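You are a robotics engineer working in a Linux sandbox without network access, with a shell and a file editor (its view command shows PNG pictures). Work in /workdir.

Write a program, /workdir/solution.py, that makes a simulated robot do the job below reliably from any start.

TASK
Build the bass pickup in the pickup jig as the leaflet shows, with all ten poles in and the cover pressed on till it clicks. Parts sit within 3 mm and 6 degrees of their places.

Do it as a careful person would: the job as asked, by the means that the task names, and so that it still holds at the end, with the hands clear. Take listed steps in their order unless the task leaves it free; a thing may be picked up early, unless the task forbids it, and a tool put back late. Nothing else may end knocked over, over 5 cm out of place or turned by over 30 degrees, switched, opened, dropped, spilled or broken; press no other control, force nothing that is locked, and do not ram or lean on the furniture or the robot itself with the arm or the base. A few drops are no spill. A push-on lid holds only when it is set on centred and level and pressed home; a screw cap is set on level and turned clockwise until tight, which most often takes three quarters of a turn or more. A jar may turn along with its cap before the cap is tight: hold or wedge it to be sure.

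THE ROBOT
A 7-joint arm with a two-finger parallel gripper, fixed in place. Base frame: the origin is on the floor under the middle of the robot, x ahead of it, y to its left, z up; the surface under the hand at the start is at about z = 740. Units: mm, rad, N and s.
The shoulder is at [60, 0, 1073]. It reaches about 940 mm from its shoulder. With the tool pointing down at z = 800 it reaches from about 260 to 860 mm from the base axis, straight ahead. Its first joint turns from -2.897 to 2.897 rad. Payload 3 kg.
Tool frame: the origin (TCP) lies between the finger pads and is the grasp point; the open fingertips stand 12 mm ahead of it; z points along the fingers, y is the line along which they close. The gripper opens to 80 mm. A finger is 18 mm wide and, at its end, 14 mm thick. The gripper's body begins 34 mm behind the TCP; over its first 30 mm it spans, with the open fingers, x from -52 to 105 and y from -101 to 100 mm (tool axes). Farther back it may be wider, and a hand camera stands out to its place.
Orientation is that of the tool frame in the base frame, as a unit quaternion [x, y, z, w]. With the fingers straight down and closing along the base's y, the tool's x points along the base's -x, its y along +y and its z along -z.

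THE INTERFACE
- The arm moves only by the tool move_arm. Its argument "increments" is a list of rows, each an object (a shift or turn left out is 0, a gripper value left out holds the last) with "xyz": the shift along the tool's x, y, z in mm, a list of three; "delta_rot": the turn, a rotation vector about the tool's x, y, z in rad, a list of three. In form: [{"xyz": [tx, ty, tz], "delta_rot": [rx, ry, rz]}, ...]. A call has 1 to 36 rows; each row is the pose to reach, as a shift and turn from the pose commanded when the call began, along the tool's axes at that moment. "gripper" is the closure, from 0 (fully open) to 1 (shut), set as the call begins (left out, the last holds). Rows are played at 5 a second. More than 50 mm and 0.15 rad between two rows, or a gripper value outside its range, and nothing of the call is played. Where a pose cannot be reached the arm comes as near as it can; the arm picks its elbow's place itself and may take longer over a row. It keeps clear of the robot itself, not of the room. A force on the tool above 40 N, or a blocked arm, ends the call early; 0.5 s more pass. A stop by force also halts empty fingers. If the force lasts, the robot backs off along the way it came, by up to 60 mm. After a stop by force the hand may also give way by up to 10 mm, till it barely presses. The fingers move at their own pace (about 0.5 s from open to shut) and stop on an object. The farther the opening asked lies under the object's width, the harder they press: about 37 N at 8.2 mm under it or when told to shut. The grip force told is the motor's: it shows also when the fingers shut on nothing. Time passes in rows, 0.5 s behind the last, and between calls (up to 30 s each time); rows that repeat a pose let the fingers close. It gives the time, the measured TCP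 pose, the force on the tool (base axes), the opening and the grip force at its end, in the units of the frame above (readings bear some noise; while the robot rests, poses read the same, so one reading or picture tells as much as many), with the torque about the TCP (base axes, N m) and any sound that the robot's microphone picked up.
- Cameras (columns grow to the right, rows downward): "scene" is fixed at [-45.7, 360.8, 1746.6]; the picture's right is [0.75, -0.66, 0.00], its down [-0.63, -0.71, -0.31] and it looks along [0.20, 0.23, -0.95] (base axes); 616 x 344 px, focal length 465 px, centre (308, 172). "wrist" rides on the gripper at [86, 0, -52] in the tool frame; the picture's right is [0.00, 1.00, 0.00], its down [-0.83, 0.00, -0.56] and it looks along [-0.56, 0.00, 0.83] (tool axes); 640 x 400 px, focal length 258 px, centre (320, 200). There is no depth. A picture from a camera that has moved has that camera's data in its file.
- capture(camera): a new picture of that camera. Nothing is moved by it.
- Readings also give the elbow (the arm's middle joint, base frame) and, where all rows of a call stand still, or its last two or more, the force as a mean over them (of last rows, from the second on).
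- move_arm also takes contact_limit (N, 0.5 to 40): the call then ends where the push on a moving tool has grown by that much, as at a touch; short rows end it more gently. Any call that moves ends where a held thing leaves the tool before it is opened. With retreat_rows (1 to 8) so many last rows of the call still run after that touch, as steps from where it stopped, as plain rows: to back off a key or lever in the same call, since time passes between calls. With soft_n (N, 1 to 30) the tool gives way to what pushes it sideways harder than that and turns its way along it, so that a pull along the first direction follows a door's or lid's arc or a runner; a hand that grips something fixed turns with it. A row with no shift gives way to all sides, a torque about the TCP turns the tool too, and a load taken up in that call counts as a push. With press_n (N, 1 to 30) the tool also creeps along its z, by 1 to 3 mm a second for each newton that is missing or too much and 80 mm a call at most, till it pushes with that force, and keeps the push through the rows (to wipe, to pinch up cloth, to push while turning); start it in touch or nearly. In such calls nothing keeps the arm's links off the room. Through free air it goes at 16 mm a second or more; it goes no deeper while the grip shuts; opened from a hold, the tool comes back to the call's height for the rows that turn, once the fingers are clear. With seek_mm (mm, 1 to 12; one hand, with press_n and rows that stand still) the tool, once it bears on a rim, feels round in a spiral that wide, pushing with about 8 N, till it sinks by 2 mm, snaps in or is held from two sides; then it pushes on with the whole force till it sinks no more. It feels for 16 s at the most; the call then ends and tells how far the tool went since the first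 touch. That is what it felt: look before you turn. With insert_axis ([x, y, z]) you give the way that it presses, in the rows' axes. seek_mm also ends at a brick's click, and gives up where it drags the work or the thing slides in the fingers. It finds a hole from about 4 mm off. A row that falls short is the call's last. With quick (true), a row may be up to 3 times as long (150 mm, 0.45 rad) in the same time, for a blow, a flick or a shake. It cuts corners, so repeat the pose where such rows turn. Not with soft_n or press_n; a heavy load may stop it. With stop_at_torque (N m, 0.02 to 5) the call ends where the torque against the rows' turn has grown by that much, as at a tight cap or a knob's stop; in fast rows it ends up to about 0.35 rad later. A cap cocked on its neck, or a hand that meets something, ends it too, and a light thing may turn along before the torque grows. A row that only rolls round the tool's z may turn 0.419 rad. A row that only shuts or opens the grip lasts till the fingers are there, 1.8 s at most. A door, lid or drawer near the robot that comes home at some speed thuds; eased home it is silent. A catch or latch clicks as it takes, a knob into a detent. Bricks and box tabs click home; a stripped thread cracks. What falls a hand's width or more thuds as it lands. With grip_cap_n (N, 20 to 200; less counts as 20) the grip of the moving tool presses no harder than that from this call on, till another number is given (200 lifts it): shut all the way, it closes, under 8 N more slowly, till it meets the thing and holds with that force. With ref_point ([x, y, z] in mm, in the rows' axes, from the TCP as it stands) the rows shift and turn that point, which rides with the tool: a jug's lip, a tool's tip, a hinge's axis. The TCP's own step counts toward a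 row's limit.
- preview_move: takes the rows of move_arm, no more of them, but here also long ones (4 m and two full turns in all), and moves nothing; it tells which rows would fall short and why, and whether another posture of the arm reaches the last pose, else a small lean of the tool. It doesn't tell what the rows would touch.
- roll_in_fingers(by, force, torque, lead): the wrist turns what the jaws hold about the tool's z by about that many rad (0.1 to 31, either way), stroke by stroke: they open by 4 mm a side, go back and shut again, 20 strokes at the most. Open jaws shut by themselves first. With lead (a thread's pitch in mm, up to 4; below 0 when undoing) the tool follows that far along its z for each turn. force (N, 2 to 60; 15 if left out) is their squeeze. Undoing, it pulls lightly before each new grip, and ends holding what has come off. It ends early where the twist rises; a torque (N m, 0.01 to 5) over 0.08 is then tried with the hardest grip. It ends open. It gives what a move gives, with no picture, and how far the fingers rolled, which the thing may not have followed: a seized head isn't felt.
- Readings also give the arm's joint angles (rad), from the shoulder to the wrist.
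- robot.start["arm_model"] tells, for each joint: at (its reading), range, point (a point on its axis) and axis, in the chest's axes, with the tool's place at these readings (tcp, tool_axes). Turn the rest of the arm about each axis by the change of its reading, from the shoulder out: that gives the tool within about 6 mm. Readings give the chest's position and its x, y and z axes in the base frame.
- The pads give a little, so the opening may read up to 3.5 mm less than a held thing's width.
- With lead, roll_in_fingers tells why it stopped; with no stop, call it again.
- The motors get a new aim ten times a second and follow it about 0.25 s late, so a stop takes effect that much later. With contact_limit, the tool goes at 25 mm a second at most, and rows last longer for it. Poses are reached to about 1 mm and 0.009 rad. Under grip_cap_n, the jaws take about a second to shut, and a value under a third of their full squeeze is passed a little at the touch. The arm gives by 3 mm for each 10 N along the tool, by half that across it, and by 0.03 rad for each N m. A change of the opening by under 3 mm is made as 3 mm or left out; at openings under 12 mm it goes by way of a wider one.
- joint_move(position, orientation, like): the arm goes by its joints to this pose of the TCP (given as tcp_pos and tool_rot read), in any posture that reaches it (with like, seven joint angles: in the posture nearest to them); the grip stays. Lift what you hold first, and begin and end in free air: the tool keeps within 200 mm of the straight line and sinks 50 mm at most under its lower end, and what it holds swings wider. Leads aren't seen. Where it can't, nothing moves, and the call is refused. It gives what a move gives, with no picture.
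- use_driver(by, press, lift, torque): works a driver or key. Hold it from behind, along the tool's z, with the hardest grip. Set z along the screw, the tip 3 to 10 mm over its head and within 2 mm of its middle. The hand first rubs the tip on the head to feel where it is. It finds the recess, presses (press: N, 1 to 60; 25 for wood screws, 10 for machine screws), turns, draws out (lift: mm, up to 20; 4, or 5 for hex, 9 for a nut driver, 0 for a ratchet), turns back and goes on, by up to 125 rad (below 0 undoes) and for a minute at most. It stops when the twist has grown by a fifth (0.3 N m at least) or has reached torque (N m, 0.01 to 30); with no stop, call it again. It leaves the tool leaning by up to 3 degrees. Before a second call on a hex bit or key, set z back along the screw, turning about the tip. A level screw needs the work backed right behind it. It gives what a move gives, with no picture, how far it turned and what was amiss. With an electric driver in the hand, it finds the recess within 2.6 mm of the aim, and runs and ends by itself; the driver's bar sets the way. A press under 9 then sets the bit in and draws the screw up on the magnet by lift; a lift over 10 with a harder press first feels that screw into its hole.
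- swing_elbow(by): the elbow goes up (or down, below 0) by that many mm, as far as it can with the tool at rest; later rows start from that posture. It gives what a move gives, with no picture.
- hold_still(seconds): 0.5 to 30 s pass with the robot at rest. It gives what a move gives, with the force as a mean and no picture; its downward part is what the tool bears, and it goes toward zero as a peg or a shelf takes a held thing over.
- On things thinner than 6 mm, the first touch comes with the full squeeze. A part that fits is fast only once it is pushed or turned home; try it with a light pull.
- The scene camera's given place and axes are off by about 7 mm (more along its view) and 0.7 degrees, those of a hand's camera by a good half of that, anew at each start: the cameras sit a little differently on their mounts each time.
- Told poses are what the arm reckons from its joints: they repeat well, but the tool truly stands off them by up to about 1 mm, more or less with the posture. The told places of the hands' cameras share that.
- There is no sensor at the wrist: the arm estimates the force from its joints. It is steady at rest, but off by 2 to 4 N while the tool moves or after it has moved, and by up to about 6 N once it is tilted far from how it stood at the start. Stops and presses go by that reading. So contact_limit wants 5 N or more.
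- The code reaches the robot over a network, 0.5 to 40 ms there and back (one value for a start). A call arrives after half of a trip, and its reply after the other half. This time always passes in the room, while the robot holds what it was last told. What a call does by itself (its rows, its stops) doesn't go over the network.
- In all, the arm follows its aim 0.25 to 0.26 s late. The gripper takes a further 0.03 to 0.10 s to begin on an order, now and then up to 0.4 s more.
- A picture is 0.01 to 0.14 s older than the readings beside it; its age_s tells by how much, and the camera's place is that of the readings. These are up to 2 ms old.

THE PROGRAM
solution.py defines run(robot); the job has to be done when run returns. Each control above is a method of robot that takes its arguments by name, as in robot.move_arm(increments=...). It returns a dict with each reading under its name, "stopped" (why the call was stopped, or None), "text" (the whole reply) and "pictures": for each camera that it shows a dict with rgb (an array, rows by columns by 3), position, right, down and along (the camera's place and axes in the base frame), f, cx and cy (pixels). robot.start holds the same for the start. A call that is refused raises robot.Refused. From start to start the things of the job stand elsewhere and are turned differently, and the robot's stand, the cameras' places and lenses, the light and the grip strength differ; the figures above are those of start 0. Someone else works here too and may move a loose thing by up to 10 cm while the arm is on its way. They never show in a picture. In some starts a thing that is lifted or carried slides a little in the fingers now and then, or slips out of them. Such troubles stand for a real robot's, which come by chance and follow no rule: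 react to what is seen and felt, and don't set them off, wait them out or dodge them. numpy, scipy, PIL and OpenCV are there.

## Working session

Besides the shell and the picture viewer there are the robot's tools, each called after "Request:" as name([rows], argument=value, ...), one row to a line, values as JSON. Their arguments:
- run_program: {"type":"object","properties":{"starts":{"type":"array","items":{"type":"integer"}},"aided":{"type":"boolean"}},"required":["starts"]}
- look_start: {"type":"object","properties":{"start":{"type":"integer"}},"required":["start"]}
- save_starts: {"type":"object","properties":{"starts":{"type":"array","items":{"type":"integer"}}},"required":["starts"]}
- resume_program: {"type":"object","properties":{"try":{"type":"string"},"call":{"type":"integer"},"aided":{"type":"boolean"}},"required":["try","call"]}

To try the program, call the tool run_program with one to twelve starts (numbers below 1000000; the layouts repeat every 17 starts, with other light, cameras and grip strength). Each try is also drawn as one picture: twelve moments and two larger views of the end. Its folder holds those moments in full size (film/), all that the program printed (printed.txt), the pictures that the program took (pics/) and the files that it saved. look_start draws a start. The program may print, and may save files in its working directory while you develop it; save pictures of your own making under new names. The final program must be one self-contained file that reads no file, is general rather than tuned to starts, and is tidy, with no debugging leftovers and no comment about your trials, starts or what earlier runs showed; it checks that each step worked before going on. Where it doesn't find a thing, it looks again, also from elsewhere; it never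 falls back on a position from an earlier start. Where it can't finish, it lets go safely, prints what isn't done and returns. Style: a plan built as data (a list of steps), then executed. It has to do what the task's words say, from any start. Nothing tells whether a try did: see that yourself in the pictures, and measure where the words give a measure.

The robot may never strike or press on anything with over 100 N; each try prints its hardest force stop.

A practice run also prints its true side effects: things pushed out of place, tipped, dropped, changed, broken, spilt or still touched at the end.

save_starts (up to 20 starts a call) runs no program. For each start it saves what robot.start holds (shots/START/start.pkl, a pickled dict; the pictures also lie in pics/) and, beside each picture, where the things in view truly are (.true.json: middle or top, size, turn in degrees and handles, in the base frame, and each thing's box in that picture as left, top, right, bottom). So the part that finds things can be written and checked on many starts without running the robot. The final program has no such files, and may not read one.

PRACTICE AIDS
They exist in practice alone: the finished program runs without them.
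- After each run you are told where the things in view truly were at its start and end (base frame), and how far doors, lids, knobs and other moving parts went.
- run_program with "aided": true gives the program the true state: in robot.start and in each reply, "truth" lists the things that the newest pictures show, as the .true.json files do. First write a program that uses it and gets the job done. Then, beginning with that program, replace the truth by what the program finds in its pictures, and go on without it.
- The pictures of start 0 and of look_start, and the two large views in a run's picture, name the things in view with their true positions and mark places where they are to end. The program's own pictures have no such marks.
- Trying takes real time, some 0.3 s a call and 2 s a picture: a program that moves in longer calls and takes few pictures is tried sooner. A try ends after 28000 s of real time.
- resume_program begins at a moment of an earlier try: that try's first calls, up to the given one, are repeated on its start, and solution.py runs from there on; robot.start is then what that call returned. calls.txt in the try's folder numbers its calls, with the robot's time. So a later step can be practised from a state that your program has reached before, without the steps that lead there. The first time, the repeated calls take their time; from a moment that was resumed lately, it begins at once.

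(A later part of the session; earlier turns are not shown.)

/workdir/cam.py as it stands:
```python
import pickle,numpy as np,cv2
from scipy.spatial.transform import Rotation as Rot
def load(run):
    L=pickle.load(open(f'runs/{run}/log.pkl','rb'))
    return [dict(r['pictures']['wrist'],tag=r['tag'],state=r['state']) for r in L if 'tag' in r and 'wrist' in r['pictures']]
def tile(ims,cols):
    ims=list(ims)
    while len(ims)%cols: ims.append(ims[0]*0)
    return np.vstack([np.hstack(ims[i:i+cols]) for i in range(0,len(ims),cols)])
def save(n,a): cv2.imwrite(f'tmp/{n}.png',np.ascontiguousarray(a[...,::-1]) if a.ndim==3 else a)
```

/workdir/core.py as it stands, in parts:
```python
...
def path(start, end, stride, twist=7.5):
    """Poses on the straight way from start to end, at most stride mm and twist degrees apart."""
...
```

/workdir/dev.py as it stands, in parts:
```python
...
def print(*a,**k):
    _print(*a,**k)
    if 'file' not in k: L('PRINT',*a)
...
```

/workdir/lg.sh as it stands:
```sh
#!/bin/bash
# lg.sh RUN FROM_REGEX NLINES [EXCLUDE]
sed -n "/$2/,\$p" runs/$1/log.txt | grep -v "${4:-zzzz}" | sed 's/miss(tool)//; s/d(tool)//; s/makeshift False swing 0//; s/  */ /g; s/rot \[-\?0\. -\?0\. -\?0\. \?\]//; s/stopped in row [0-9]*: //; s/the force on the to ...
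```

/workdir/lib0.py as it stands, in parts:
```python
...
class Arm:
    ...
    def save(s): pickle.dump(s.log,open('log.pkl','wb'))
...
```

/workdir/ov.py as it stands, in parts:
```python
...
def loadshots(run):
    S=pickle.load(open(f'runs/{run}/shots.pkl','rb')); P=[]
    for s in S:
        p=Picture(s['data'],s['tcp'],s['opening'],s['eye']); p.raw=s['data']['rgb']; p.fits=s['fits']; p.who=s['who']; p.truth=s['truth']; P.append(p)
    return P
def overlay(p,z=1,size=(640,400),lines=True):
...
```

View /workdir/tmp/a.png

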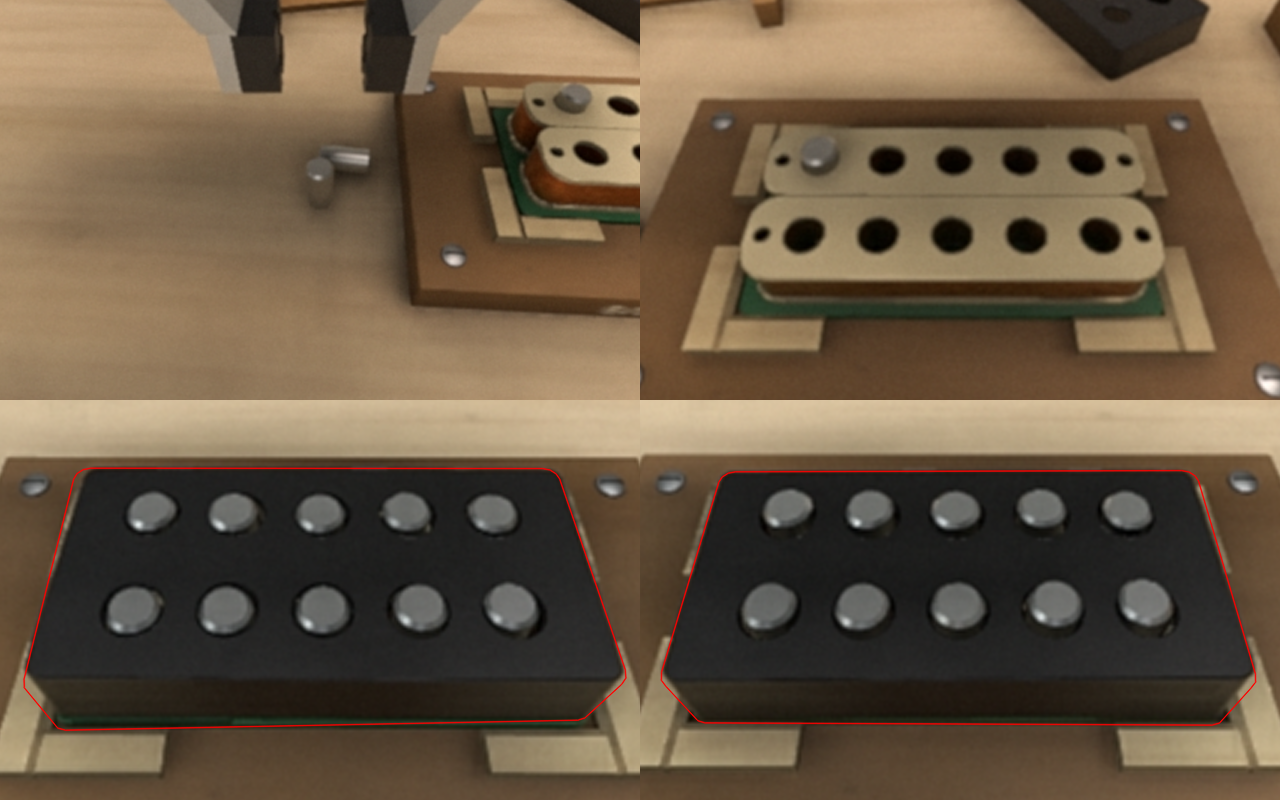

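```bash
cd /workdir && ./lg.sh 016_start14 'STEP put in pole 2 ' 14 'sight\|choose\|grip:\|lined\|survey' | grep confirm; ./lg.sh 016_start4 'STEP set coil 2' 16 'sight\|choose\|grip:\|lined\|survey\|arrive\|look_ag'|head -11;  ./lg.sh 016_start4 'STEP put in pole 10' 22 'sight\|lined\|survey\|confirm\|poles x\|arrive' | cut -c1-140;  cat > tmp/t1.py <<'E'
import sys; sys.path.insert(0,'.')
from ov import *
ims=[]
for r in ('016_start4','016_start11'):
    P=loadshots(r)
    pk=[i for i,p in enumerate(P) if p.who=='pick' and not p.fits]; print(pk)
    ims+=[overlay(P[i],1.3,size=(420,400)) for i in pk[-4:-1]]
save('a',tile(ims,3))
E
python3 tmp/t1.py
```

```text
[176.1] confirm_part pic30 share 0.63 [-2.46 -0.69 -2.46] rot [0.1 -0. 0.1] at [502.7 427.2 761.3]
[176.1] confirm_part pic30 share 0.37 [-3.19 -2.44 0.28] rot [0. 0. -0.] at [504.6 426.7 758.6]
[206.4] confirm_part pic38 share 0.64 [0.83 -2.27 -3.42] rot [1.2 0.4 0.5] at [505.4 424.3 762. ]
[114.3] STEP set coil 2 on its pins [1.5 0.5 -0.1 2. 0.1 0.5 -0.2]
[123.6] lower -> short 0.0 [0.02 -0.08 0.82] at [-58.3 601.7 762.6] yaw25 p-0.1 r0.0 Fz -0.1
[130.6] follow_slide grip [0.14 0. 23.28] truth-est (tool) [1.22 -0.68 0.11]
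[133.9] <genexpr>: [149.6 595.7 786.8] yaw-0 p-0.1 r-0.1 w21.3 F[-0.5 0.2 0.9] touch []
[133.9] lower -> short 2.1 [0.04 0.01 -2.07] at [149.6 595.7 786.8] yaw-0 p-0.1 r-0.1 Fz 0.9
[140.0] feel_in: [154. 589.1 786.6] yaw-1 p0.1 r0.3 w21.3 F[1.2 0.7 7.2] ['the tool went since the first touch: [4.3, -6.3, -0.1]']
[150.1] confirm_part pic24 share 0.06 [-1.58 -0.88 -2.56] rot [-0.5 0.4 -0.7] at [150.4 597. 761.1]
[150.1] PRINT set coil 2 on its pins: the coil doesn't sit right
[153.1] confirm_part pic25 share 0.30 [-0.93 0.99 -2.9 ] rot [0.3 0.2 0.2] at [148.6 607.6 761.9]
[153.1] confirm_part pic25 share 0.99 [0.94 -1.27 -0.67] rot [-1.7 -0. 0.3] at [150.9 617.2 759. ]
[153.1] confirm_part pic25 share 0.98 [0.07 -1.27 -0.01] rot [0. 0. 0.3] at [151. 618.1 758.4]
[448.5] STEP put in pole 10 [1.3 0.5 0.1 2.1 0.1 0.5 -0.9]
[448.5] choose take the pole: cost 4.7 [383.4 626.8 755. ] yaw12 p22.0 r0.0 open 22 makeshift True swing -90 
[454.3] PRINT put in pole 10: the pole is not where it was
[478.8] choose take the pole: cost 5.0 [383.4 626.8 755. ] yaw12 p22.0 r0.0 open 15 makeshift True swing -90 
[491.2] PRINT put in pole 10: the pole is not where it was
[515.5] choose take the pole: cost 4.3 [428. 580.6 755. ] yaw-0 p22.0 r0.0 open 22 makeshift True swing -90 
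[527.4] PRINT put in pole 10: the pole is not where it was
[552.8] choose take the pole: cost 5.4 [429. 580.6 755. ] yaw-0 p22.0 r0.0 open 22 makeshift True swing -90 
[565.6] PRINT put in pole 10: the pole is not where it was
[591.1] choose take the pole: cost 10.1 [434.3 580.6 752.5] yaw-0 p0.0 r0.0 open 22 makeshift True swing 0 
[610.0] PRINT put in pole 10: the pole is not where it was
[634.1] choose take the pole: cost 4.7 [428. 580.6 755. ] yaw-0 p22.0 r0.0 open 22 makeshift True swing -90 
[647.0] PRINT put in pole 10: the pole is not where it was
[671.8] choose take the pole: cost 0.1 [218.7 643.9 780.2] yaw48 p0.0 r0.0 open 20 
[683.1] PRINT put in pole 10: the pole is not where it was
[734.5] PRINT put in pole 10: found no way to take the pole
[749.4] PRINT Not done: put in pole 10; check the poles; set the cover on; press the cover till it clicks; check the cover and clear the han
[749.4] cpu 104.76409071799999 pictures 138 calls 225
[74, 82, 90, 98, 106, 114, 122]
[81, 97, 113, 144]
```

View /workdir/tmp/a.png

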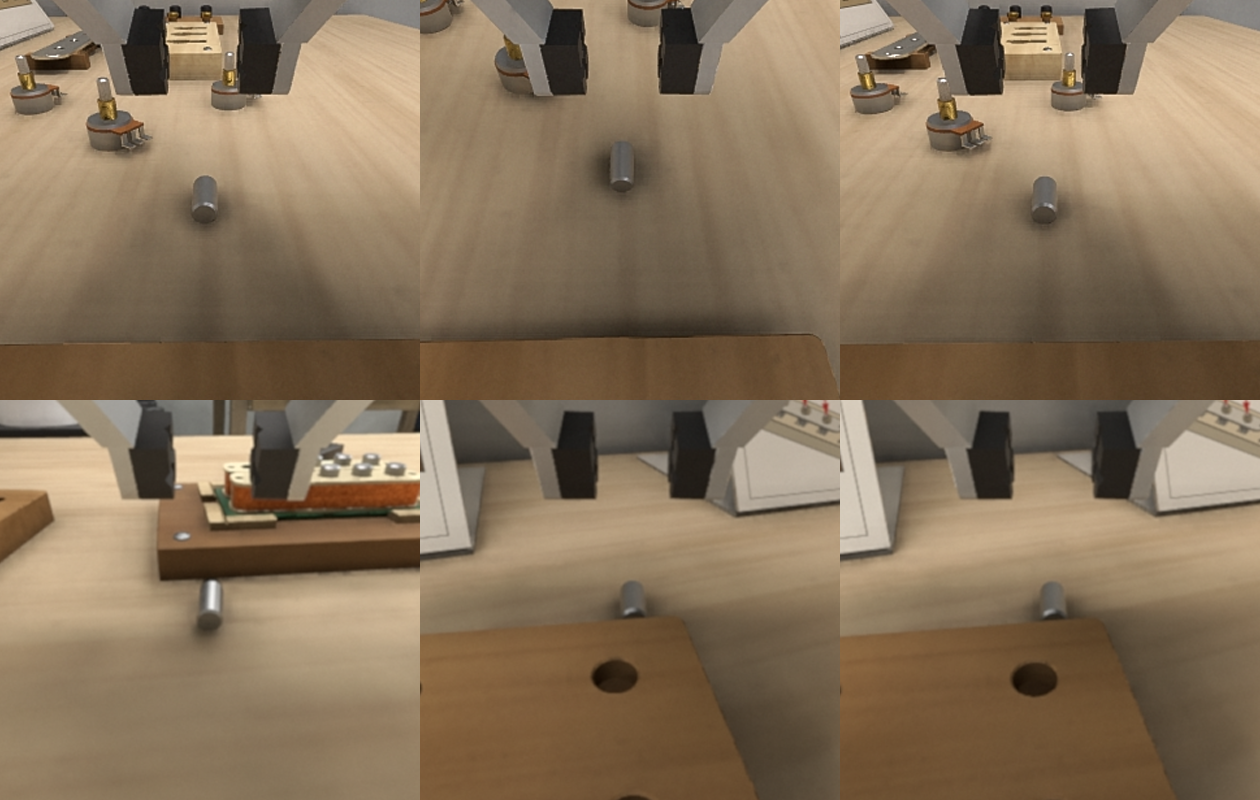

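```bash
cd /workdir && wc -l src/*.py && cat src/1_geometry.py src/2_shapes.py src/3_vision.py
```

```text
  102 src/1_geometry.py
  106 src/2_shapes.py
  213 src/3_vision.py
  180 src/4_bench.py
  148 src/5_arm.py
   97 src/6_plan.py
  510 src/7_job.py
 1356 total
"""Builds the bass pickup in its jig: baseplate, two coils, ten poles, cover.

The wrist camera is calibrated on the jig. Parts are found by matching
their colours from above and measured by fitting their outlines to the pictures' edges.
Lengths are in mm, angles in degrees, poses are 4 x 4 matrices in the base frame.
"""
import heapq
from collections import namedtuple
from contextlib import suppress
from dataclasses import dataclass
from functools import cache
from itertools import islice, product

import cv2
import numpy as np
from scipy.spatial.transform import Rotation


class Trouble(Exception):
    """Something did not go as it should; the step is looked at afresh."""


# ---------------------------------------------------------------------------- geometry

inv = np.linalg.inv


def shift(x=0.0, y=0.0, z=0.0):
    pose = np.eye(4)
    pose[:3, 3] = x, y, z
    return pose


def turn(axis, degrees):
    pose = np.eye(4)
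    i, j = {"x": (1, 2), "y": (2, 0), "z": (0, 1)}[axis]
    cos, sin = np.cos(np.radians(degrees)), np.sin(np.radians(degrees))
    pose[i, i], pose[i, j], pose[j, i], pose[j, j] = cos, -sin, sin, cos
    return pose


def nudge(change):
    """The pose of three shifts and a rotation vector in degrees."""
    pose = shift(*change[:3])
    pose[:3, :3] = cv2.Rodrigues(np.radians(np.asarray(change[3:6], float)))[0]
    return pose


def apply(pose, points):
    return np.asarray(points, float) @ pose[:3, :3].T + pose[:3, 3]


def hand_pose(position, yaw, pitch=0.0, roll=0.0):
    """Fingers down, the camera looking towards yaw; a positive pitch lowers the camera."""
    return shift(*position) @ turn("z", yaw) @ turn("y", 180 - pitch) @ turn("x", roll)


def heading(vector):
    return np.degrees(np.arctan2(vector[1], vector[0]))


def wrap(degrees):
    return (degrees + 180) % 360 - 180


def tilt(pose):
    return np.degrees(np.arccos(np.clip(pose[2, 2], -1, 1)))


def levelled(pose):
    return shift(*pose[:3, 3]) @ turn("z", heading(pose[:, 0]))


def raised(pose, by):
    return shift(z=by) @ pose


def gap(a, b):
    """The level distance between two poses."""
    return np.linalg.norm(a[:2, 3] - b[:2, 3])


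def circle(x, y, z, radius, corners=16):
    angle = np.arange(corners) * 2 * np.pi / corners
    return np.c_[x + radius * np.cos(angle), y + radius * np.sin(angle), np.full(corners, z)]


def rectangle(half_x, half_y, z, rounding=0.0):
    angle = np.radians([0, 30, 60, 90] if rounding else [0])
    arc = np.c_[half_x - rounding + rounding * np.cos(angle), half_y - rounding + rounding * np.sin(angle)]
    ring = np.vstack([arc, arc[::-1] * [-1, 1], -arc, arc[::-1] * [1, -1]])
    return np.c_[ring, np.full(len(ring), z)]


def prism(ring, z):
    return np.vstack([ring, np.c_[ring[:, :2], np.full(len(ring), z)]])


def box(xs, ys, zs):
    return np.array(list(product(xs, ys, zs)), float)


# ---------------------------------------------------------------------------- the things

# An outline is a closed line on a thing or, if solid, the silhouette of a convex body. Its
# contrast weighs red, green and blue such that the inside is higher; None takes any edge.
Outline = namedtuple("Outline", "points solid contrast")


@dataclass(eq=False)
class Shape:
    """The origin is the middle of the underside (a pole's: its centre), x runs along the length.

    The paint is what the thing looks like from above, in colours relative to the bench.
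    """
    name: str
    half: tuple
    height: float
    body: np.ndarray
    outlines: list
    paint: list


LIGHT, DARK, GREEN, GREY = (0.58, 0.58, 0.58), (-0.58, -0.58, -0.58), (-1.3, 0.9, -0.1), (-1.0, -0.1, 1.35)
POLE_RADIUS, POLE_LENGTH = 4.75, 20.0
HOLES = [17.5 * i for i in range(-2, 3)]
ROW = 11.25
CORNERS = list(product((-1, 1), repeat=2))


def displacement(shape, a, b):
    """How far a shape's points move at the most from one pose to another."""
    return np.linalg.norm(apply(a, shape.body) - apply(b, shape.body), axis=1).max()


def make_jig():
    top = rectangle(85, 50, 16)
    screws = [circle(74 * i, 39 * j, 16.5, 3.7, 12) for i, j in CORNERS]
    stop = np.array([(60.6, 33.6, 21), (29.8, 33.6, 21), (29.8, 27.6, 21), (29.8, 25.6, 19), (52.6, 25.6, 19),
                     (52.6, 7.8, 19), (54.6, 7.8, 21), (60.6, 7.8, 21)])
    stops = [stop * [i, j, 1] for i, j in CORNERS]
    outlines = [Outline(top, False, None)] + [Outline(line, False, LIGHT) for line in stops]
    paint = [(top, (0.62, 0.5, 0.42))] + [(line, (1, 1.03, 1)) for line in stops]
    paint += [(line, (0.75, 0.85, 1.05)) for line in screws]
    return Shape("jig", (85, 50), 16, prism(top, 0), outlines, paint)


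def make_block():
    top = rectangle(85, 45, 18, 3)
    holes = [circle(32 * i, 24 * j, 18, 5.2) for i in range(-2, 3) for j in (-1, 1)]
    outlines = [Outline(top, False, None)] + [Outline(line, False, DARK) for line in holes]
    paint = [(top, (0.8, 0.65, 0.47))] + [(line, (0.3, 0.22, 0.18)) for line in holes]
    return Shape("pole block", (85, 45), 18, prism(top, 0), outlines, paint)


def make_plate():
    top = rectangle(51.8, 24.8, 3, 3)
    body = prism(top, 0)
    return Shape("baseplate", (52, 25), 3, body, [Outline(body, True, GREEN)], [(top, (0.27, 0.58, 0.46))])


def make_coil():
    top = rectangle(49, 10.85, 15, 8)
    holes = [circle(x, 0, 14.6, 4.9) for x in HOLES] + [circle(x, 0, 14.6, 1.85, 8) for x in (-45, 45)]
    outlines = [Outline(line, False, DARK) for line in holes] + [Outline(prism(top, 14), True, LIGHT)]
    paint = [(rectangle(52, 14, 15, 10), (0.8, 0.68, 0.6)), (top, (1.08, 1.16, 1.16))]
    paint += [(line, (0.3, 0.2, 0.17)) for line in holes]
    return Shape("coil", (49, 11), 15, prism(top, 0), outlines, paint)


def make_cover():
    top = rectangle(51.8, 24.8, 17, 3)
    body = prism(top, 0)
    return Shape("cover", (52, 25), 17, body, [Outline(body, True, DARK)], [(top, (0.24, 0.27, 0.34))])


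def make_pole():
    end = circle(0, 0, POLE_LENGTH / 2 - 0.3, POLE_RADIUS, 24)
    body = prism(end, -end[0, 2])
    outlines = [Outline(end, False, GREY), Outline(body, True, None)]
    return Shape("pole", (POLE_RADIUS, POLE_RADIUS), POLE_LENGTH, body, outlines, [])


def make_bar(name, half_x, half_y, height):
    return Shape(name, (half_x, half_y), height, prism(rectangle(half_x, half_y, height), 0), [], [])


JIG, BLOCK, PLATE, COIL, COVER, POLE = make_jig(), make_block(), make_plate(), make_coil(), make_cover(), make_pole()
STOP, RAIL, TIE = make_bar("jig stop", 15.5, 13, 21), make_bar("rest's rail", 5, 34, 14), make_bar("rest's tie", 31, 8, 4)

# The hand in the tool frame: convex pieces that hide the view, and points that must stay clear.
TIP, PAD = 12.3, 8.8
FINGER = [box((-9, 9), (0, 14), (-6, 11.5)),
          np.vstack([box((-9, 9), (6, 14), (-4,)), box((-12, 12), (13, 26), (-22, -40))])]
FINGER_POINTS = np.vstack([box(np.linspace(-PAD, PAD, 4), (0, 7, 14), (TIP, 4, -4)),
                           box((-10.5, 0, 10.5), (10, 20), (-13,)), box((-12, 0, 12), (13, 26), (-22, -32))])
HAND_POINTS = np.array([(x, y, z) for x, z, half_y in (
    (-35, -34, 101), (-18, -34, 101), (0, -34, 101), (18, -34, 101), (35, -34, 101), (-52, -45, 101), (52, -45, 101),
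    (-53, -64, 101), (-55, -82, 101), (-55, -100, 101), (-60, -125, 70), (-60, -160, 70), (-70, -220, 70),
    (70, -48, 55), (88, -53, 55), (105, -57.5, 55), (113, -75, 55), (113, -95, 55), (70, -220, 70))
    for y in np.linspace(-half_y, half_y, 13)])
NOMINAL_EYE = shift(86.4, 0, -52.6) @ turn("y", -34.215) @ turn("z", 90)


def on_both_fingers(points, opening):
    return [(points + [0, opening / 2, 0]) * [1, side, 1] for side in (-1, 1)]


# ---------------------------------------------------------------------------- seeing

def camera_pose(data):
    pose = shift(*data["position"])
    pose[:3, :3] = Rotation.from_matrix(np.array([data["right"], data["down"], data["along"]]).T).as_matrix()
    return pose


def tones(rgb):
    """Lightness, redness and yellowness on a log scale: other light only adds a constant."""
    mix = np.array([[1 / 3, 3, 0], [1 / 3, -3, 3], [1 / 3, 0, -3]], np.float32)
    return np.log(np.asarray(rgb, np.float32) + 10) @ mix


def disc(radius):
    return cv2.getStructuringElement(cv2.MORPH_ELLIPSE, (2 * round(radius) + 1,) * 2)


class Picture:
    """A picture and where it was taken from; a wrist picture also knows the tool's pose."""

    def __init__(self, data, tcp=None, opening=None, eye=NOMINAL_EYE):
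        self.rgb = cv2.GaussianBlur(data["rgb"].astype(np.float32), (0, 0), 0.6)
        self.focal, self.centre = data["f"], np.array([data["cx"], data["cy"]]) - 0.5
        self.tool, self.eye, self.opening, self.fingers = camera_pose(data), np.eye(4), opening, []
        if tcp is not None:
            self.tool, self.eye = self.tool @ inv(NOMINAL_EYE), eye
            self.tool[:3, 3] = tcp
            self.fingers = [apply(self.tool, part) for piece in FINGER for part in on_both_fingers(piece, opening)]

    @property
    def camera(self):
        return self.tool @ self.eye

    def pixels(self, in_camera):
        return in_camera[..., :2] / np.maximum(in_camera[..., 2:], 1) * self.focal + self.centre

    def project(self, points):
        return self.pixels(apply(inv(self.camera), points))

    def open_view(self, bodies=()):
        """A mask of the pixels that are neither at the border nor hidden by fingers or these bodies."""
        mask = np.zeros(self.rgb.shape[:2], np.uint8)
        mask[1:-1, 1:-1] = 1
        for body in bodies:
            corners = np.clip(self.project(body), -4000, 4000).round().astype(np.int32)
            cv2.fillConvexPoly(mask, cv2.convexHull(corners), 0)
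        return cv2.erode(mask, np.ones((5, 5), np.uint8))

    def sample(self, image, pixels):
        pixels = np.clip(pixels, -9, 9000).astype(np.float32)
        return cv2.remap(image, pixels[..., 0], pixels[..., 1], cv2.INTER_LINEAR)

    def detail(self, points, bodies=()):
        """Pixels per square mm of a level surface at these points; 0 where they don't show."""
        shown = self.sample(self.open_view(self.fingers + list(bodies)), self.project(points))
        ray = self.camera[:3, 3] - points
        return (shown * ray[..., 2] * self.focal ** 2 / np.linalg.norm(ray, axis=2) ** 3).astype(np.float32)


class Grid:
    """A level rectangle of cells about a pose, on which pictures are laid out as seen from above."""

    def __init__(self, pose, half_x, half_y, cell):
        self.pose, self.cell = pose, cell
        self.xs, self.ys = np.arange(-half_x, half_x + 0.1, cell), np.arange(-half_y, half_y + 0.1, cell)

    def points(self, z):
        x, y = np.meshgrid(self.xs, self.ys)
        return apply(self.pose, np.dstack([x, y, np.full(x.shape, z)]))

    def at(self, column, row):
        return self.pose @ shift(self.xs[0] + column * self.cell, self.ys[0] + row * self.cell)

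    def lay(self, picture, z, bodies=()):
        """The picture's tones at height z over the grid, and how well it shows each cell."""
        points = self.points(z)
        return tones(picture.sample(picture.rgb, picture.project(points))), picture.detail(points, bodies)

    def cells(self, points):
        return (apply(inv(self.pose), points)[..., :2] - [self.xs[0], self.ys[0]]) / self.cell

    def footprint(self, bodies, margin):
        mask = np.zeros((len(self.ys), len(self.xs)), np.uint8)
        for body in bodies:
            cv2.fillConvexPoly(mask, cv2.convexHull(self.cells(body).round().astype(np.int32)), 1)
        return cv2.dilate(mask, disc(margin / self.cell))

    def mosaic(self, pictures, z, bodies=()):
        layers = [self.lay(picture, z, bodies) for picture in pictures]
        total = sum(weight ** 2 for _, weight in layers)
        image = sum(layer * weight[..., None] ** 2 for layer, weight in layers) / (total[..., None] + 1e-12)
        if (total > 0).any():
            image[total == 0] = np.median(image[total > 0], axis=0)
        return image


def match(shape, pictures, grid, count=1, z=0.0):
    """The likeliest places on the grid for a shape lying at height z, as (score, pose)."""
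    image = grid.mosaic(pictures, z + shape.height)
    half = np.ceil((np.array(shape.half) + 8) / grid.cell).astype(int)
    fine = np.ones((*(8 * half[::-1] + 4), 3), np.float32)
    for line, colour in shape.paint:
        cv2.fillPoly(fine, [((line[:, :2] / grid.cell + half + 0.5) * 4 - 0.5).round().astype(np.int32)], colour)
    template = cv2.resize(tones(fine * 170), tuple(2 * half + 1), interpolation=cv2.INTER_AREA)
    rows, columns = image.shape[:2]
    side = int(np.hypot(rows, columns))
    best, best_yaw = np.full((rows, columns), -1, np.float32), np.zeros((rows, columns))
    grain = np.random.default_rng(0).normal(0, 0.08, (side, side, 3)).astype(np.float32)
    for yaw in range(0, 180, 4):
        warp = cv2.getRotationMatrix2D((columns / 2, rows / 2), yaw, 1)
        warp[:, 2] += (side - columns) / 2, (side - rows) / 2
        turned = cv2.warpAffine(image, warp, (side, side), borderMode=cv2.BORDER_REPLICATE) + grain
        score = cv2.matchTemplate(turned, template, cv2.TM_CCOEFF_NORMED)
        warp[:, 2] -= half
        score = cv2.warpAffine(score, warp, (columns, rows), flags=cv2.INTER_LINEAR | cv2.WARP_INVERSE_MAP)
        best_yaw[score > best] = yaw
        best = np.maximum(best, score)
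    found = []
    for _ in range(count):
        row, column = np.unravel_index(best.argmax(), best.shape)
        found.append((float(best[row, column]), grid.at(column, row) @ shift(z=z) @ turn("z", best_yaw[row, column])))
        cv2.circle(best, (int(column), int(row)), int(1.8 * shape.half[1] / grid.cell), -1, -1)
    return found


Edges = namedtuple("Edges", "points pixels normals found shown")


def trace(picture, outlines, to_camera, view, radius):
    """Looks across each outline, up to radius pixels to both sides, for the edge that it makes."""
    points, normals, contrasts = [], [], []
    for outline in outlines:
        line = outline.points
        pixels = picture.pixels(apply(to_camera, line))
        if outline.solid:
            hull = cv2.convexHull(pixels.astype(np.float32), returnPoints=False)[:, 0]
            line, pixels = line[hull], pixels[hull]
        step = np.roll(pixels, -1, axis=0) - pixels
        length = np.linalg.norm(step, axis=1) + 1e-9
        ends = np.cumsum(length)
        count = int(np.clip(ends[-1] / 2.5, 8, 200))
        along = (np.arange(count) + 0.5) * ends[-1] / count
        side = np.searchsorted(ends, along)
        rest = ((ends[side] - along) / length[side])[:, None]
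        outward = np.sign(cv2.contourArea(pixels.astype(np.float32), True)) * np.array([1, -1])
        points.append(rest * line[side] + (1 - rest) * line[(side + 1) % len(line)])
        normals.append((step / length[:, None])[side, ::-1] * outward)
        contrasts.append(np.tile(outline.contrast or (0, 0, 0), (count, 1)))
    points, normals, contrasts = np.vstack(points), np.vstack(normals), np.vstack(contrasts)
    pixels = picture.pixels(apply(to_camera, points))
    offsets = np.arange(-radius - 1.5, radius + 1.51, 0.5)
    across = pixels[:, None] + offsets[:, None] * normals[:, None]
    tangents = (normals[:, ::-1] * [1, -1])[:, None]
    colours = sum(picture.sample(picture.rgb, across + k * tangents) for k in (-1, 0, 1)) / 3
    steps, offsets = colours[:, :-4] - colours[:, 4:], offsets[2:-2]
    any_edge = np.linalg.norm(steps + 2 * (steps - steps.mean(axis=2, keepdims=True)), axis=2)
    strength = np.where(contrasts.any(axis=1)[:, None], np.einsum("nkc,nc->nk", steps, contrasts), any_edge)
    before, here, after = strength[:, :-2], strength[:, 1:-1], strength[:, 2:]
    peaks = np.where((here >= before) & (here > after), here, 0) * np.exp(-0.7 * (offsets[1:-1] / radius) ** 2)
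    pick = np.arange(len(points)), peaks.argmax(axis=1)
    before, here, after = before[pick], here[pick], after[pick]
    offset = offsets[pick[1] + 1] + 0.25 * (before - after) / np.minimum(before - 2 * here + after, -1e-6)
    shown = picture.sample(view, pixels[None])[0] > 0
    found = shown & (peaks[pick] > 0) & (here > 5 + 0.05 * colours.mean(axis=(1, 2)))
    return Edges(points, pixels + np.where(found, offset, 0)[:, None] * normals, normals, found, shown)


def fit(sights, spread, radii):
    """Finds the changes, each within about its spread, that lay outlines on the pictures' edges.

    A sight is (picture, outlines, view mask, function from the changes to the outlines' pose in the
    camera). Gives the changes and, for each sight, the share and count of shown points that fit.
    """
    spread = np.array(spread, float)
    free = np.flatnonzero(spread)
    change = np.zeros(len(spread))

    def misses(x):
        return [((picture.pixels(apply(place(x), e.points)) - e.pixels) * e.normals).sum(axis=1)[e.found]
                for (picture, _, _, place), e in zip(sights, edges)]

    for radius in radii:
        edges = [trace(picture, outlines, place(change), view, radius) for picture, outlines, view, place in sights]
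        miss = np.concatenate(misses(change))
        slope = np.array([np.concatenate(misses(change + 1e-3 * np.eye(len(spread))[i])) - miss for i in free]).T * 1e3
        step = np.zeros(len(free))
        for scale in (radius, radius / 2, radius / 3, radius / 4, radius / 4):
            weight = 1 / (1 + ((miss + slope @ step) / scale) ** 2) ** 2 / (radius / 2) ** 2
            normal = slope.T @ (slope * weight[:, None]) + np.diag(spread[free] ** -2)
            step = -np.linalg.solve(normal, slope.T @ (weight * miss) + change[free] / spread[free] ** 2)
        change[free] += step
    counts = [(np.sum(np.abs(miss) < 0.6 * radii[-1]), e.shown.sum()) for miss, e in zip(misses(change), edges)]
    return change, [(good / max(shown, 1), shown) for good, shown in counts]


def measure(outlines, guess, pictures, spread, hidden=(), radii=(8, 5, 3, 2, 2)):
    """A thing's pose near a guess, and the share of its shown outline that bears it out.

    Of several pictures the three with the best view count, and each may be a little out of place.
    """
    def sight(index, picture):
        start = inv(picture.camera) @ guess
        view = picture.open_view(picture.fingers + list(hidden))
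        return picture, outlines, view, lambda x: start @ shift(*x[6 + 3 * index:9 + 3 * index]) @ nudge(x)

    pictures = sorted(pictures, key=lambda picture: -picture.detail(apply(guess, outlines[-1].points)[None]).sum())[:3]
    slack = [0.7 * (len(pictures) > 1)] * 3 * len(pictures)
    change, quality = fit([sight(*item) for item in enumerate(pictures)], [*spread, *slack], radii)
    shown = sum(count for _, count in quality)
    return guess @ nudge(change), sum(share * count for share, count in quality) / max(shown, 16)
```

```bash
cd /workdir && cat src/4_bench.py src/5_arm.py
```

```text
# ---------------------------------------------------------------------------- the work place

class Thing:
    """A shape at a pose."""

    def __init__(self, shape, pose):
        self.shape, self.pose = shape, pose

    @property
    def body(self):
        return apply(self.pose, self.shape.body)

    def distance(self, points):
        """How far the points are outside the thing, taken as a cylinder or a box; below 0 inside it."""
        local, half_height = apply(inv(self.pose), points), self.shape.height / 2
        if self.shape is POLE:
            over = np.stack([np.hypot(local[..., 0], local[..., 1]) - POLE_RADIUS, np.abs(local[..., 2]) - half_height], -1)
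        else:
            over = np.abs(local - [0, 0, half_height]) - [*self.shape.half, half_height]
        return np.linalg.norm(np.maximum(over, 0), axis=-1) + np.minimum(over.max(axis=-1), 0)


def lying(pose):
    return 45 < tilt(pose) < 135


def greyness(layer, wood):
    """0 for the bench's wood, about 1 for steel or paper, below 0 for darker wood."""
    return (wood[1] + wood[2] - layer[..., 1] - layer[..., 2]) / 0.86


def spot_poles(pictures, grid, z, wood, things):
    """The poles on a surface at height z, as (score, pose).

    Only what faces up on a pole looks grey: a disc if it stands, a bar if it lies.
    """
    x, y = np.meshgrid(*[np.arange(-16, 16.1, grid.cell)] * 2)
    found = []
    for level, yaws in ((POLE_LENGTH, [None]), (1.4 * POLE_RADIUS, range(0, 180, 12))):
        taller = [thing.body for thing in things if thing.body[:, 2].max() > grid.pose[2, 3] + z + level]
        grey = greyness(grid.mosaic(pictures, z + level, taller), wood)
        grey = np.maximum(cv2.GaussianBlur(grey, (0, 0), 0.8 / grid.cell), 0)
        grey[grid.footprint([thing.body for thing in things if thing.shape in (PLATE, COVER)], 3) > 0] = 0
        for yaw in yaws:
            if yaw is None:
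                outside = np.hypot(x, y) - POLE_RADIUS
                pose = shift(z=z + POLE_LENGTH / 2)
            else:
                along, across, _ = np.abs(apply(turn("z", -yaw), np.dstack([x, y, 0 * x]))).transpose(2, 0, 1)
                outside = np.maximum(along - POLE_LENGTH / 2, across - 0.85 * POLE_RADIUS)
                pose = shift(z=z + POLE_RADIUS) @ turn("z", yaw) @ turn("y", 90)
            core, ring = outside < -2.2, np.abs(outside - 3.2) < 0.6
            score = cv2.erode(grey, core.astype(np.uint8)) - cv2.dilate(grey, ring.astype(np.uint8))
            score = cv2.GaussianBlur(score, (0, 0), 0.7 / grid.cell)
            for row, column in np.argwhere((score > 0.1) & (score == cv2.dilate(score, np.ones((7, 7), np.uint8)))):
                spot = grid.at(column, row) @ pose
                found.append((float(score[row, column]), spot if lying(spot) else shift(*spot[:3, 3])))
    best = []
    for score, pose in sorted(found, key=lambda spot: -spot[0]):
        if all(gap(pose, other) > 8.5 for _, other in best):
            best.append((score, pose))
    return best


def calibrate(pictures, jig):
    """The camera's true pose on the hand and the jig's pose, from pictures of the jig from several sides."""
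    def sight(index, picture):
        def place(x):
            tool = picture.tool @ shift(*x[12 + 3 * index:15 + 3 * index])
            return inv(tool @ nudge(x[:6]) @ NOMINAL_EYE) @ jig @ nudge(x[6:12])
        return picture, JIG.outlines, picture.open_view(picture.fingers), place

    spread = [4, 4, 4, 0.6, 0.6, 0.6, 8, 8, 5, 0, 0, 3] + [0.1] * 3 * len(pictures)
    change, quality = fit([sight(*item) for item in enumerate(pictures)], spread, (16, 10, 6, 4, 3, 2, 2))
    if min(share for share, _ in quality) < 0.55:
        raise Trouble("the pictures of the jig don't agree")
    return nudge(change[:6]) @ NOMINAL_EYE, jig @ nudge(change[6:12])


class Bench:
    """What is known of the work place: the jig, the parts in it, the loose parts and all else."""

    CLUTTER_HEIGHT, LEAFLET_HEIGHT, LEAFLET_LEAN = 36, 280, np.radians(28)
    PARTS = {BLOCK: 1, PLATE: 1, COIL: 2, COVER: 1, POLE: 10}

    def __init__(self, jig):
        self.jig, self.level, self.back = Thing(JIG, jig), jig[2, 3], heading(jig[:, 1])
        self.fixed = [self.jig] + [Thing(STOP, jig @ shift(45.2 * i, 20.7 * j)) for i, j in CORNERS]
        self.built, self.loose, self.rest, self.no_poles = {}, [], [], []
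        self.grid = self.wood = self.off_clutter = self.leaflet_foot = None

    @property
    def things(self):
        return self.fixed + self.rest + list(self.built.values()) + self.loose

    def parts(self, shape):
        return [thing for thing in self.loose if thing.shape is shape]

    def missing(self, shape):
        return self.PARTS[shape] - sum(thing.shape is shape for thing in self.things)

    def survey(self, pictures, half_x, half_y):
        """Finds all that lies loose within a rectangle about the jig."""
        self.grid = Grid(self.jig.pose, half_x, half_y, 1)
        coarse = Grid(self.jig.pose, half_x, half_y, 2.5)
        self.wood = np.median(coarse.mosaic(pictures, 0), axis=(0, 1))
        self.loose = []
        for shape in (BLOCK, PLATE, COIL, COVER):
            self.find_parts(shape, pictures, coarse)
        for plate in self.parts(PLATE):
            if not self.rest and abs(plate.pose[2, 3] - self.level - RAIL.height) < 3:
                foot = shift(*plate.pose[:2, 3], self.level) @ turn("z", heading(plate.pose[:, 0]))
                self.rest = [Thing(RAIL, foot @ shift(-36)), Thing(RAIL, foot @ shift(36)), Thing(TIE, foot)]
        self.find_poles(pictures)
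        self.map_clutter(pictures)

    def find_parts(self, shape, pictures, grid):
        """Looks for the missing parts of a shape: level on the bench or the rest, then askew on other things."""
        level, askew = (5, 5, 0, 0, 0, 5), (5, 5, 3, 4, 3, 5)
        heights = [(RAIL.height, level)] * (shape is PLATE) + [(0, level)] + [(z, askew) for z in (16, 7, 25, 34)]
        for z, spread in heights:
            if not self.missing(shape):
                return
            guesses = [guess @ shift(x) for _, guess in match(shape, pictures, grid, 3 * self.PARTS[shape], z)
                       for x in (HOLES[1:-1] if shape is COIL else [0])]
            found = [measure(shape.outlines, guess, pictures, spread, radii=(9, 6, 4, 3, 3)) for guess in guesses]
            for pose, share in sorted(found, key=lambda item: -item[1]):
                middle = apply(pose, [0, 0, shape.height / 2])
                if share > 0.65 and self.missing(shape) and all(thing.distance(middle) > 0 for thing in self.things):
                    self.loose.append(Thing(shape, levelled(pose) if tilt(pose) < 3 else pose))

    def find_poles(self, pictures):
        """Looks for the missing poles on the bench and on top of the jig, the block and the coils."""
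        bases = [thing for thing in self.things if thing.shape in (JIG, BLOCK, COIL)]
        screws = [self.jig.pose @ shift(74 * i, 39 * j) for i, j in CORNERS]
        spots = []
        for base in [None] + bases:
            grid = Grid(levelled(base.pose), 100, 65, 1) if base else self.grid
            for score, pose in spot_poles(pictures, grid, base.shape.height if base else 0, self.wood, self.things):
                under = [thing for thing in bases if thing.distance(np.r_[pose[:2, 3], thing.pose[2, 3] + 1]) < 0.5]
                known = screws + [thing.pose for thing in self.things if thing.shape is POLE and not lying(pose)]
                if max(under, key=lambda thing: thing.body[:, 2].max(), default=None) is base:
                    if min(gap(pose, other) for other in known) > 5:
                        spots.append((score - 0.1 * sum(gap(pose, other) < 10 for other in self.no_poles), pose))
        for score, pose in sorted(spots, key=lambda spot: -spot[0]):
            if score > 0.38 and self.missing(POLE) and all(gap(pose, pole.pose) > 8.5 for pole in self.parts(POLE)):
                self.loose.append(Thing(POLE, pose))

    def map_clutter(self, pictures):
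        """Maps what is neither bare bench nor a known thing, and the foot of the leaning leaflets."""
        bodies = [thing.body for thing in self.things]
        layer = self.grid.mosaic(pictures, 0)
        paper = ((greyness(layer, self.wood) > 0.3) & (layer[..., 0] > self.wood[0] - 0.5)).astype(np.uint8)
        paper = cv2.morphologyEx(paper, cv2.MORPH_OPEN, np.ones((9, 61), np.uint8))
        paper[self.grid.footprint(bodies, 15) > 0] = 0
        paper[self.grid.ys < 100] = 0
        foot = np.where(paper.any(axis=0), self.grid.ys[paper.argmax(axis=0)], 1000)
        self.leaflet_foot = cv2.erode(foot[None], np.ones((1, 61), np.uint8))[0]
        layer = self.grid.mosaic(pictures, 8, bodies)
        odd = np.linalg.norm(cv2.GaussianBlur(layer - self.wood, (0, 0), 1.2) * [0.25, 1, 1], axis=2) > 0.3
        odd &= (self.grid.footprint(bodies, 4) == 0) & (self.grid.ys[:, None] < self.leaflet_foot - 8)
        odd = cv2.dilate(cv2.morphologyEx(odd.astype(np.uint8), cv2.MORPH_OPEN, disc(1)), disc(3))
        self.off_clutter = cv2.distanceTransform(1 - odd, cv2.DIST_L2, 5)

    def clearance(self, points, without=()):
        """How near the points come to anything but the bench top itself."""
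        middle = points.mean(axis=0)
        reach = np.linalg.norm(points - middle, axis=1).max() + 30
        distances = [thing.distance(points) for thing in self.things
                     if thing not in without and np.linalg.norm(thing.pose[:3, 3] - middle) < reach + sum(thing.shape.half)]
        if self.grid is not None:
            cells, height = self.grid.cells(points), points[:, 2] - self.level
            column, row = np.clip(cells.round().astype(int), 0, np.array(self.off_clutter.shape[::-1]) - 1).T
            behind = cells[:, 1] + self.grid.ys[0] - self.leaflet_foot[column]
            off_leaflet = height * np.sin(self.LEAFLET_LEAN) - behind * np.cos(self.LEAFLET_LEAN)
            distances.append(np.maximum(off_leaflet, height - self.LEAFLET_HEIGHT))
            distances.append(np.hypot(self.off_clutter[row, column], np.maximum(height - self.CLUTTER_HEIGHT, 0)))
        return np.min(distances, initial=30.0)


# ---------------------------------------------------------------------------- moving

SHOULDER = np.array([60.0, 0.0, 1073.0])


def bearing(position):
    return heading(np.asarray(position)[:2] - SHOULDER[:2])


def lean_and_yaw(pose):
    """A tool pose as the lean from upright (rotation vector) and the yaw, counted as the wrist winds."""
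    axis = np.cross([0, 0, -1], pose[:3, 2])
    lean = axis / max(np.linalg.norm(axis), 1e-9) * np.degrees(np.arccos(np.clip(-pose[2, 2], -1, 1)))
    yaw = heading(-(nudge([0, 0, 0, *-lean]) @ pose)[:3, 0])
    middle = bearing(pose[:3, 3] - 200 * pose[:3, 2]) + 45
    return lean, middle + wrap(yaw - middle)


def strain(pose):
    """How near a tool pose is to the arm's limits: 0 is at ease, from 1 on it is out of reach."""
    flange = pose[:3, 3] - 207 * pose[:3, 2] - SHOULDER
    outward = flange - (flange @ pose[:3, 2]) * pose[:3, 2]
    stretch = np.linalg.norm(flange - 88 * outward / np.linalg.norm(outward))
    wound = abs(lean_and_yaw(pose)[1] - bearing(flange + SHOULDER) - 45)
    return max(0.0, (stretch - 690) / 24, (260 - stretch) / 50, (wound - 135) / 20)


def path(start, end, stride, twist=7.5):
    """Poses on the straight way from start to end, at most stride mm and twist degrees apart."""
    (lean_a, yaw_a), (lean_b, yaw_b) = lean_and_yaw(start), lean_and_yaw(end)
    way = end[:3, 3] - start[:3, 3]
    angle = np.linalg.norm(lean_b - lean_a) + abs(yaw_b - yaw_a)
    count = int(max(np.linalg.norm(way) / stride, angle / twist)) + 1
    return [shift(*(start[:3, 3] + t * way)) @ nudge([0, 0, 0, *(lean_a + t * (lean_b - lean_a))])
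            @ hand_pose((0, 0, 0), yaw_a + t * (yaw_b - yaw_a)) for t in np.arange(1, count + 1) / count]


class Arm:
    """Moves the tool to poses in the base frame and keeps track of the commanded pose."""

    def __init__(self, robot):
        self.robot, self.reading, self.eye = robot, robot.start, NOMINAL_EYE
        self.aim, self.held_width, self.clicked = self.tool, 0, False

    @property
    def tool(self):
        pose = shift(*self.reading["tcp_pos"])
        pose[:3, :3] = Rotation.from_quat(self.reading["tool_rot"]).as_matrix()
        return pose

    @property
    def opening(self):
        return self.reading["grip_width"]

    @property
    def twisted(self):
        """Whether the first and the third joint have wound against each other."""
        return abs(self.reading["joint angles"][2]) > 1.0

    def untwist(self, pose):
        """Goes to a pose in free air, ending in the plain posture."""
        like = [np.radians(bearing(pose[:3, 3])), 0.2, 0, 2.0, 0, 0.9, 0]
        self.reading = self.robot.joint_move(position=pose[:3, 3].tolist(), like=like,
                                             orientation=Rotation.from_matrix(pose[:3, :3]).as_quat().tolist())
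        self.aim = self.tool

    def rows(self, poses):
        steps = [inv(self.aim) @ pose for pose in poses]
        return [{"xyz": step[:3, 3].tolist(), "delta_rot": Rotation.from_matrix(step[:3, :3]).as_rotvec().tolist()}
                for step in steps]

    def can_reach(self, *waypoints):
        poses = [pose for a, b in zip((self.aim, *waypoints), waypoints) for pose in path(a, b, 200, 60)]
        return "every row is in reach" in self.robot.preview_move(increments=self.rows(poses))["text"]

    def play(self, poses, **options):
        """Plays the poses as one call; tells whether it was stopped early."""
        self.reading = self.robot.move_arm(increments=self.rows(poses), **options)
        stopped, text = bool(self.reading["stopped"]), self.reading["text"]
        self.clicked |= "snap" in text or "click" in text
        if "now the measured one" in text or "press_n" in options:
            self.aim = self.tool
        elif stopped or "out of reach" in text:
            self.aim = min(poses, key=lambda pose: np.abs((pose - self.tool) * [300, 300, 300, 1]).sum()).copy()
            self.aim[:3, 3] = self.tool[:3, 3]
        else:
            self.aim = poses[-1].copy()
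        if self.opening < self.held_width - 4.5:
            self.held_width = 0
            raise Trouble("the part slipped out of the fingers")
        return stopped

    def go(self, *waypoints, stride=35, opening=None):
        """Goes through free air from pose to pose and comes to rest at the last."""
        poses = [pose for a, b in zip((self.aim, *waypoints), waypoints) for pose in path(a, b, stride) + [b]]
        options = {} if opening is None else {"gripper": 1 - opening / 80}
        for first in range(0, len(poses), 36):
            if self.play(poses[first:first + 36], **options):
                raise Trouble(f"the arm was stopped ({self.reading['stopped']})")
        self.arrive()
        miss = inv(self.aim) @ self.tool
        self.aim = self.aim @ nudge(np.r_[miss[:3, 3], Rotation.from_matrix(miss[:3, :3]).as_rotvec(True)] * 0.3)

    def arrive(self, **options):
        """Makes up for a miss of the aim; tells whether that was stopped early."""
        target = self.aim
        for settled in (False, True, False, True):
            if np.linalg.norm((self.tool - target)[:3, 3]) < 1.4:
                break
            if settled:
                self.aim = self.tool
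            if self.play(path(self.aim, target, 4)[:33] + [target] * 2, **options):
                return True
        return False

    def lower(self, target, slow_from=0):
        """Goes down to a pose, the last mm slowly, and stops at a touch; gives how far above that was."""
        poses = path(self.aim, raised(target, slow_from), 4, 2) + path(raised(target, slow_from), target, 1.5)
        touched = any(self.play(poses[first:first + 36], contact_limit=7) for first in range(0, len(poses), 36))
        return self.tool[2, 3] - target[2, 3] if touched or self.arrive(contact_limit=7) else 0

    def feel_in(self, width):
        """Feels round on a rim till the held thing sinks in."""
        down = self.aim[:3, :3].T @ [0, 0, -1]
        self.play([self.aim] * 2, press_n=8, seek_mm=width, insert_axis=down.tolist())

    def grip(self, width):
        self.play([self.aim] * 6, gripper=1, grip_cap_n=30)
        if not width - 3.6 < self.opening < width + 1.5:
            raise Trouble(f"the fingers closed to {self.opening:.1f} mm instead of {width}")
        self.held_width = width

    def release(self, opening):
        self.held_width = 0
        self.play([self.aim] * 3, gripper=1 - min(opening, 80) / 80)

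    def look(self):
        data = self.robot.capture(camera="wrist")["pictures"]["wrist"]
        return Picture(data, self.reading["tcp_pos"], self.opening, self.eye)


def viewpoint(point, yaw, pitch, distance):
    """A tool pose in reach from which the camera sees a point at that distance, just clear of the fingers."""
    poses = [hand_pose((0, 0, 0), yaw, pitch + more) for more in range(0, 45, 5)]
    poses = [shift(*(point - apply(pose @ NOMINAL_EYE, [0, -0.1 * distance, distance]))) @ pose for pose in poses]
    return min(poses, key=lambda pose: max(strain(pose), 0.7))
```

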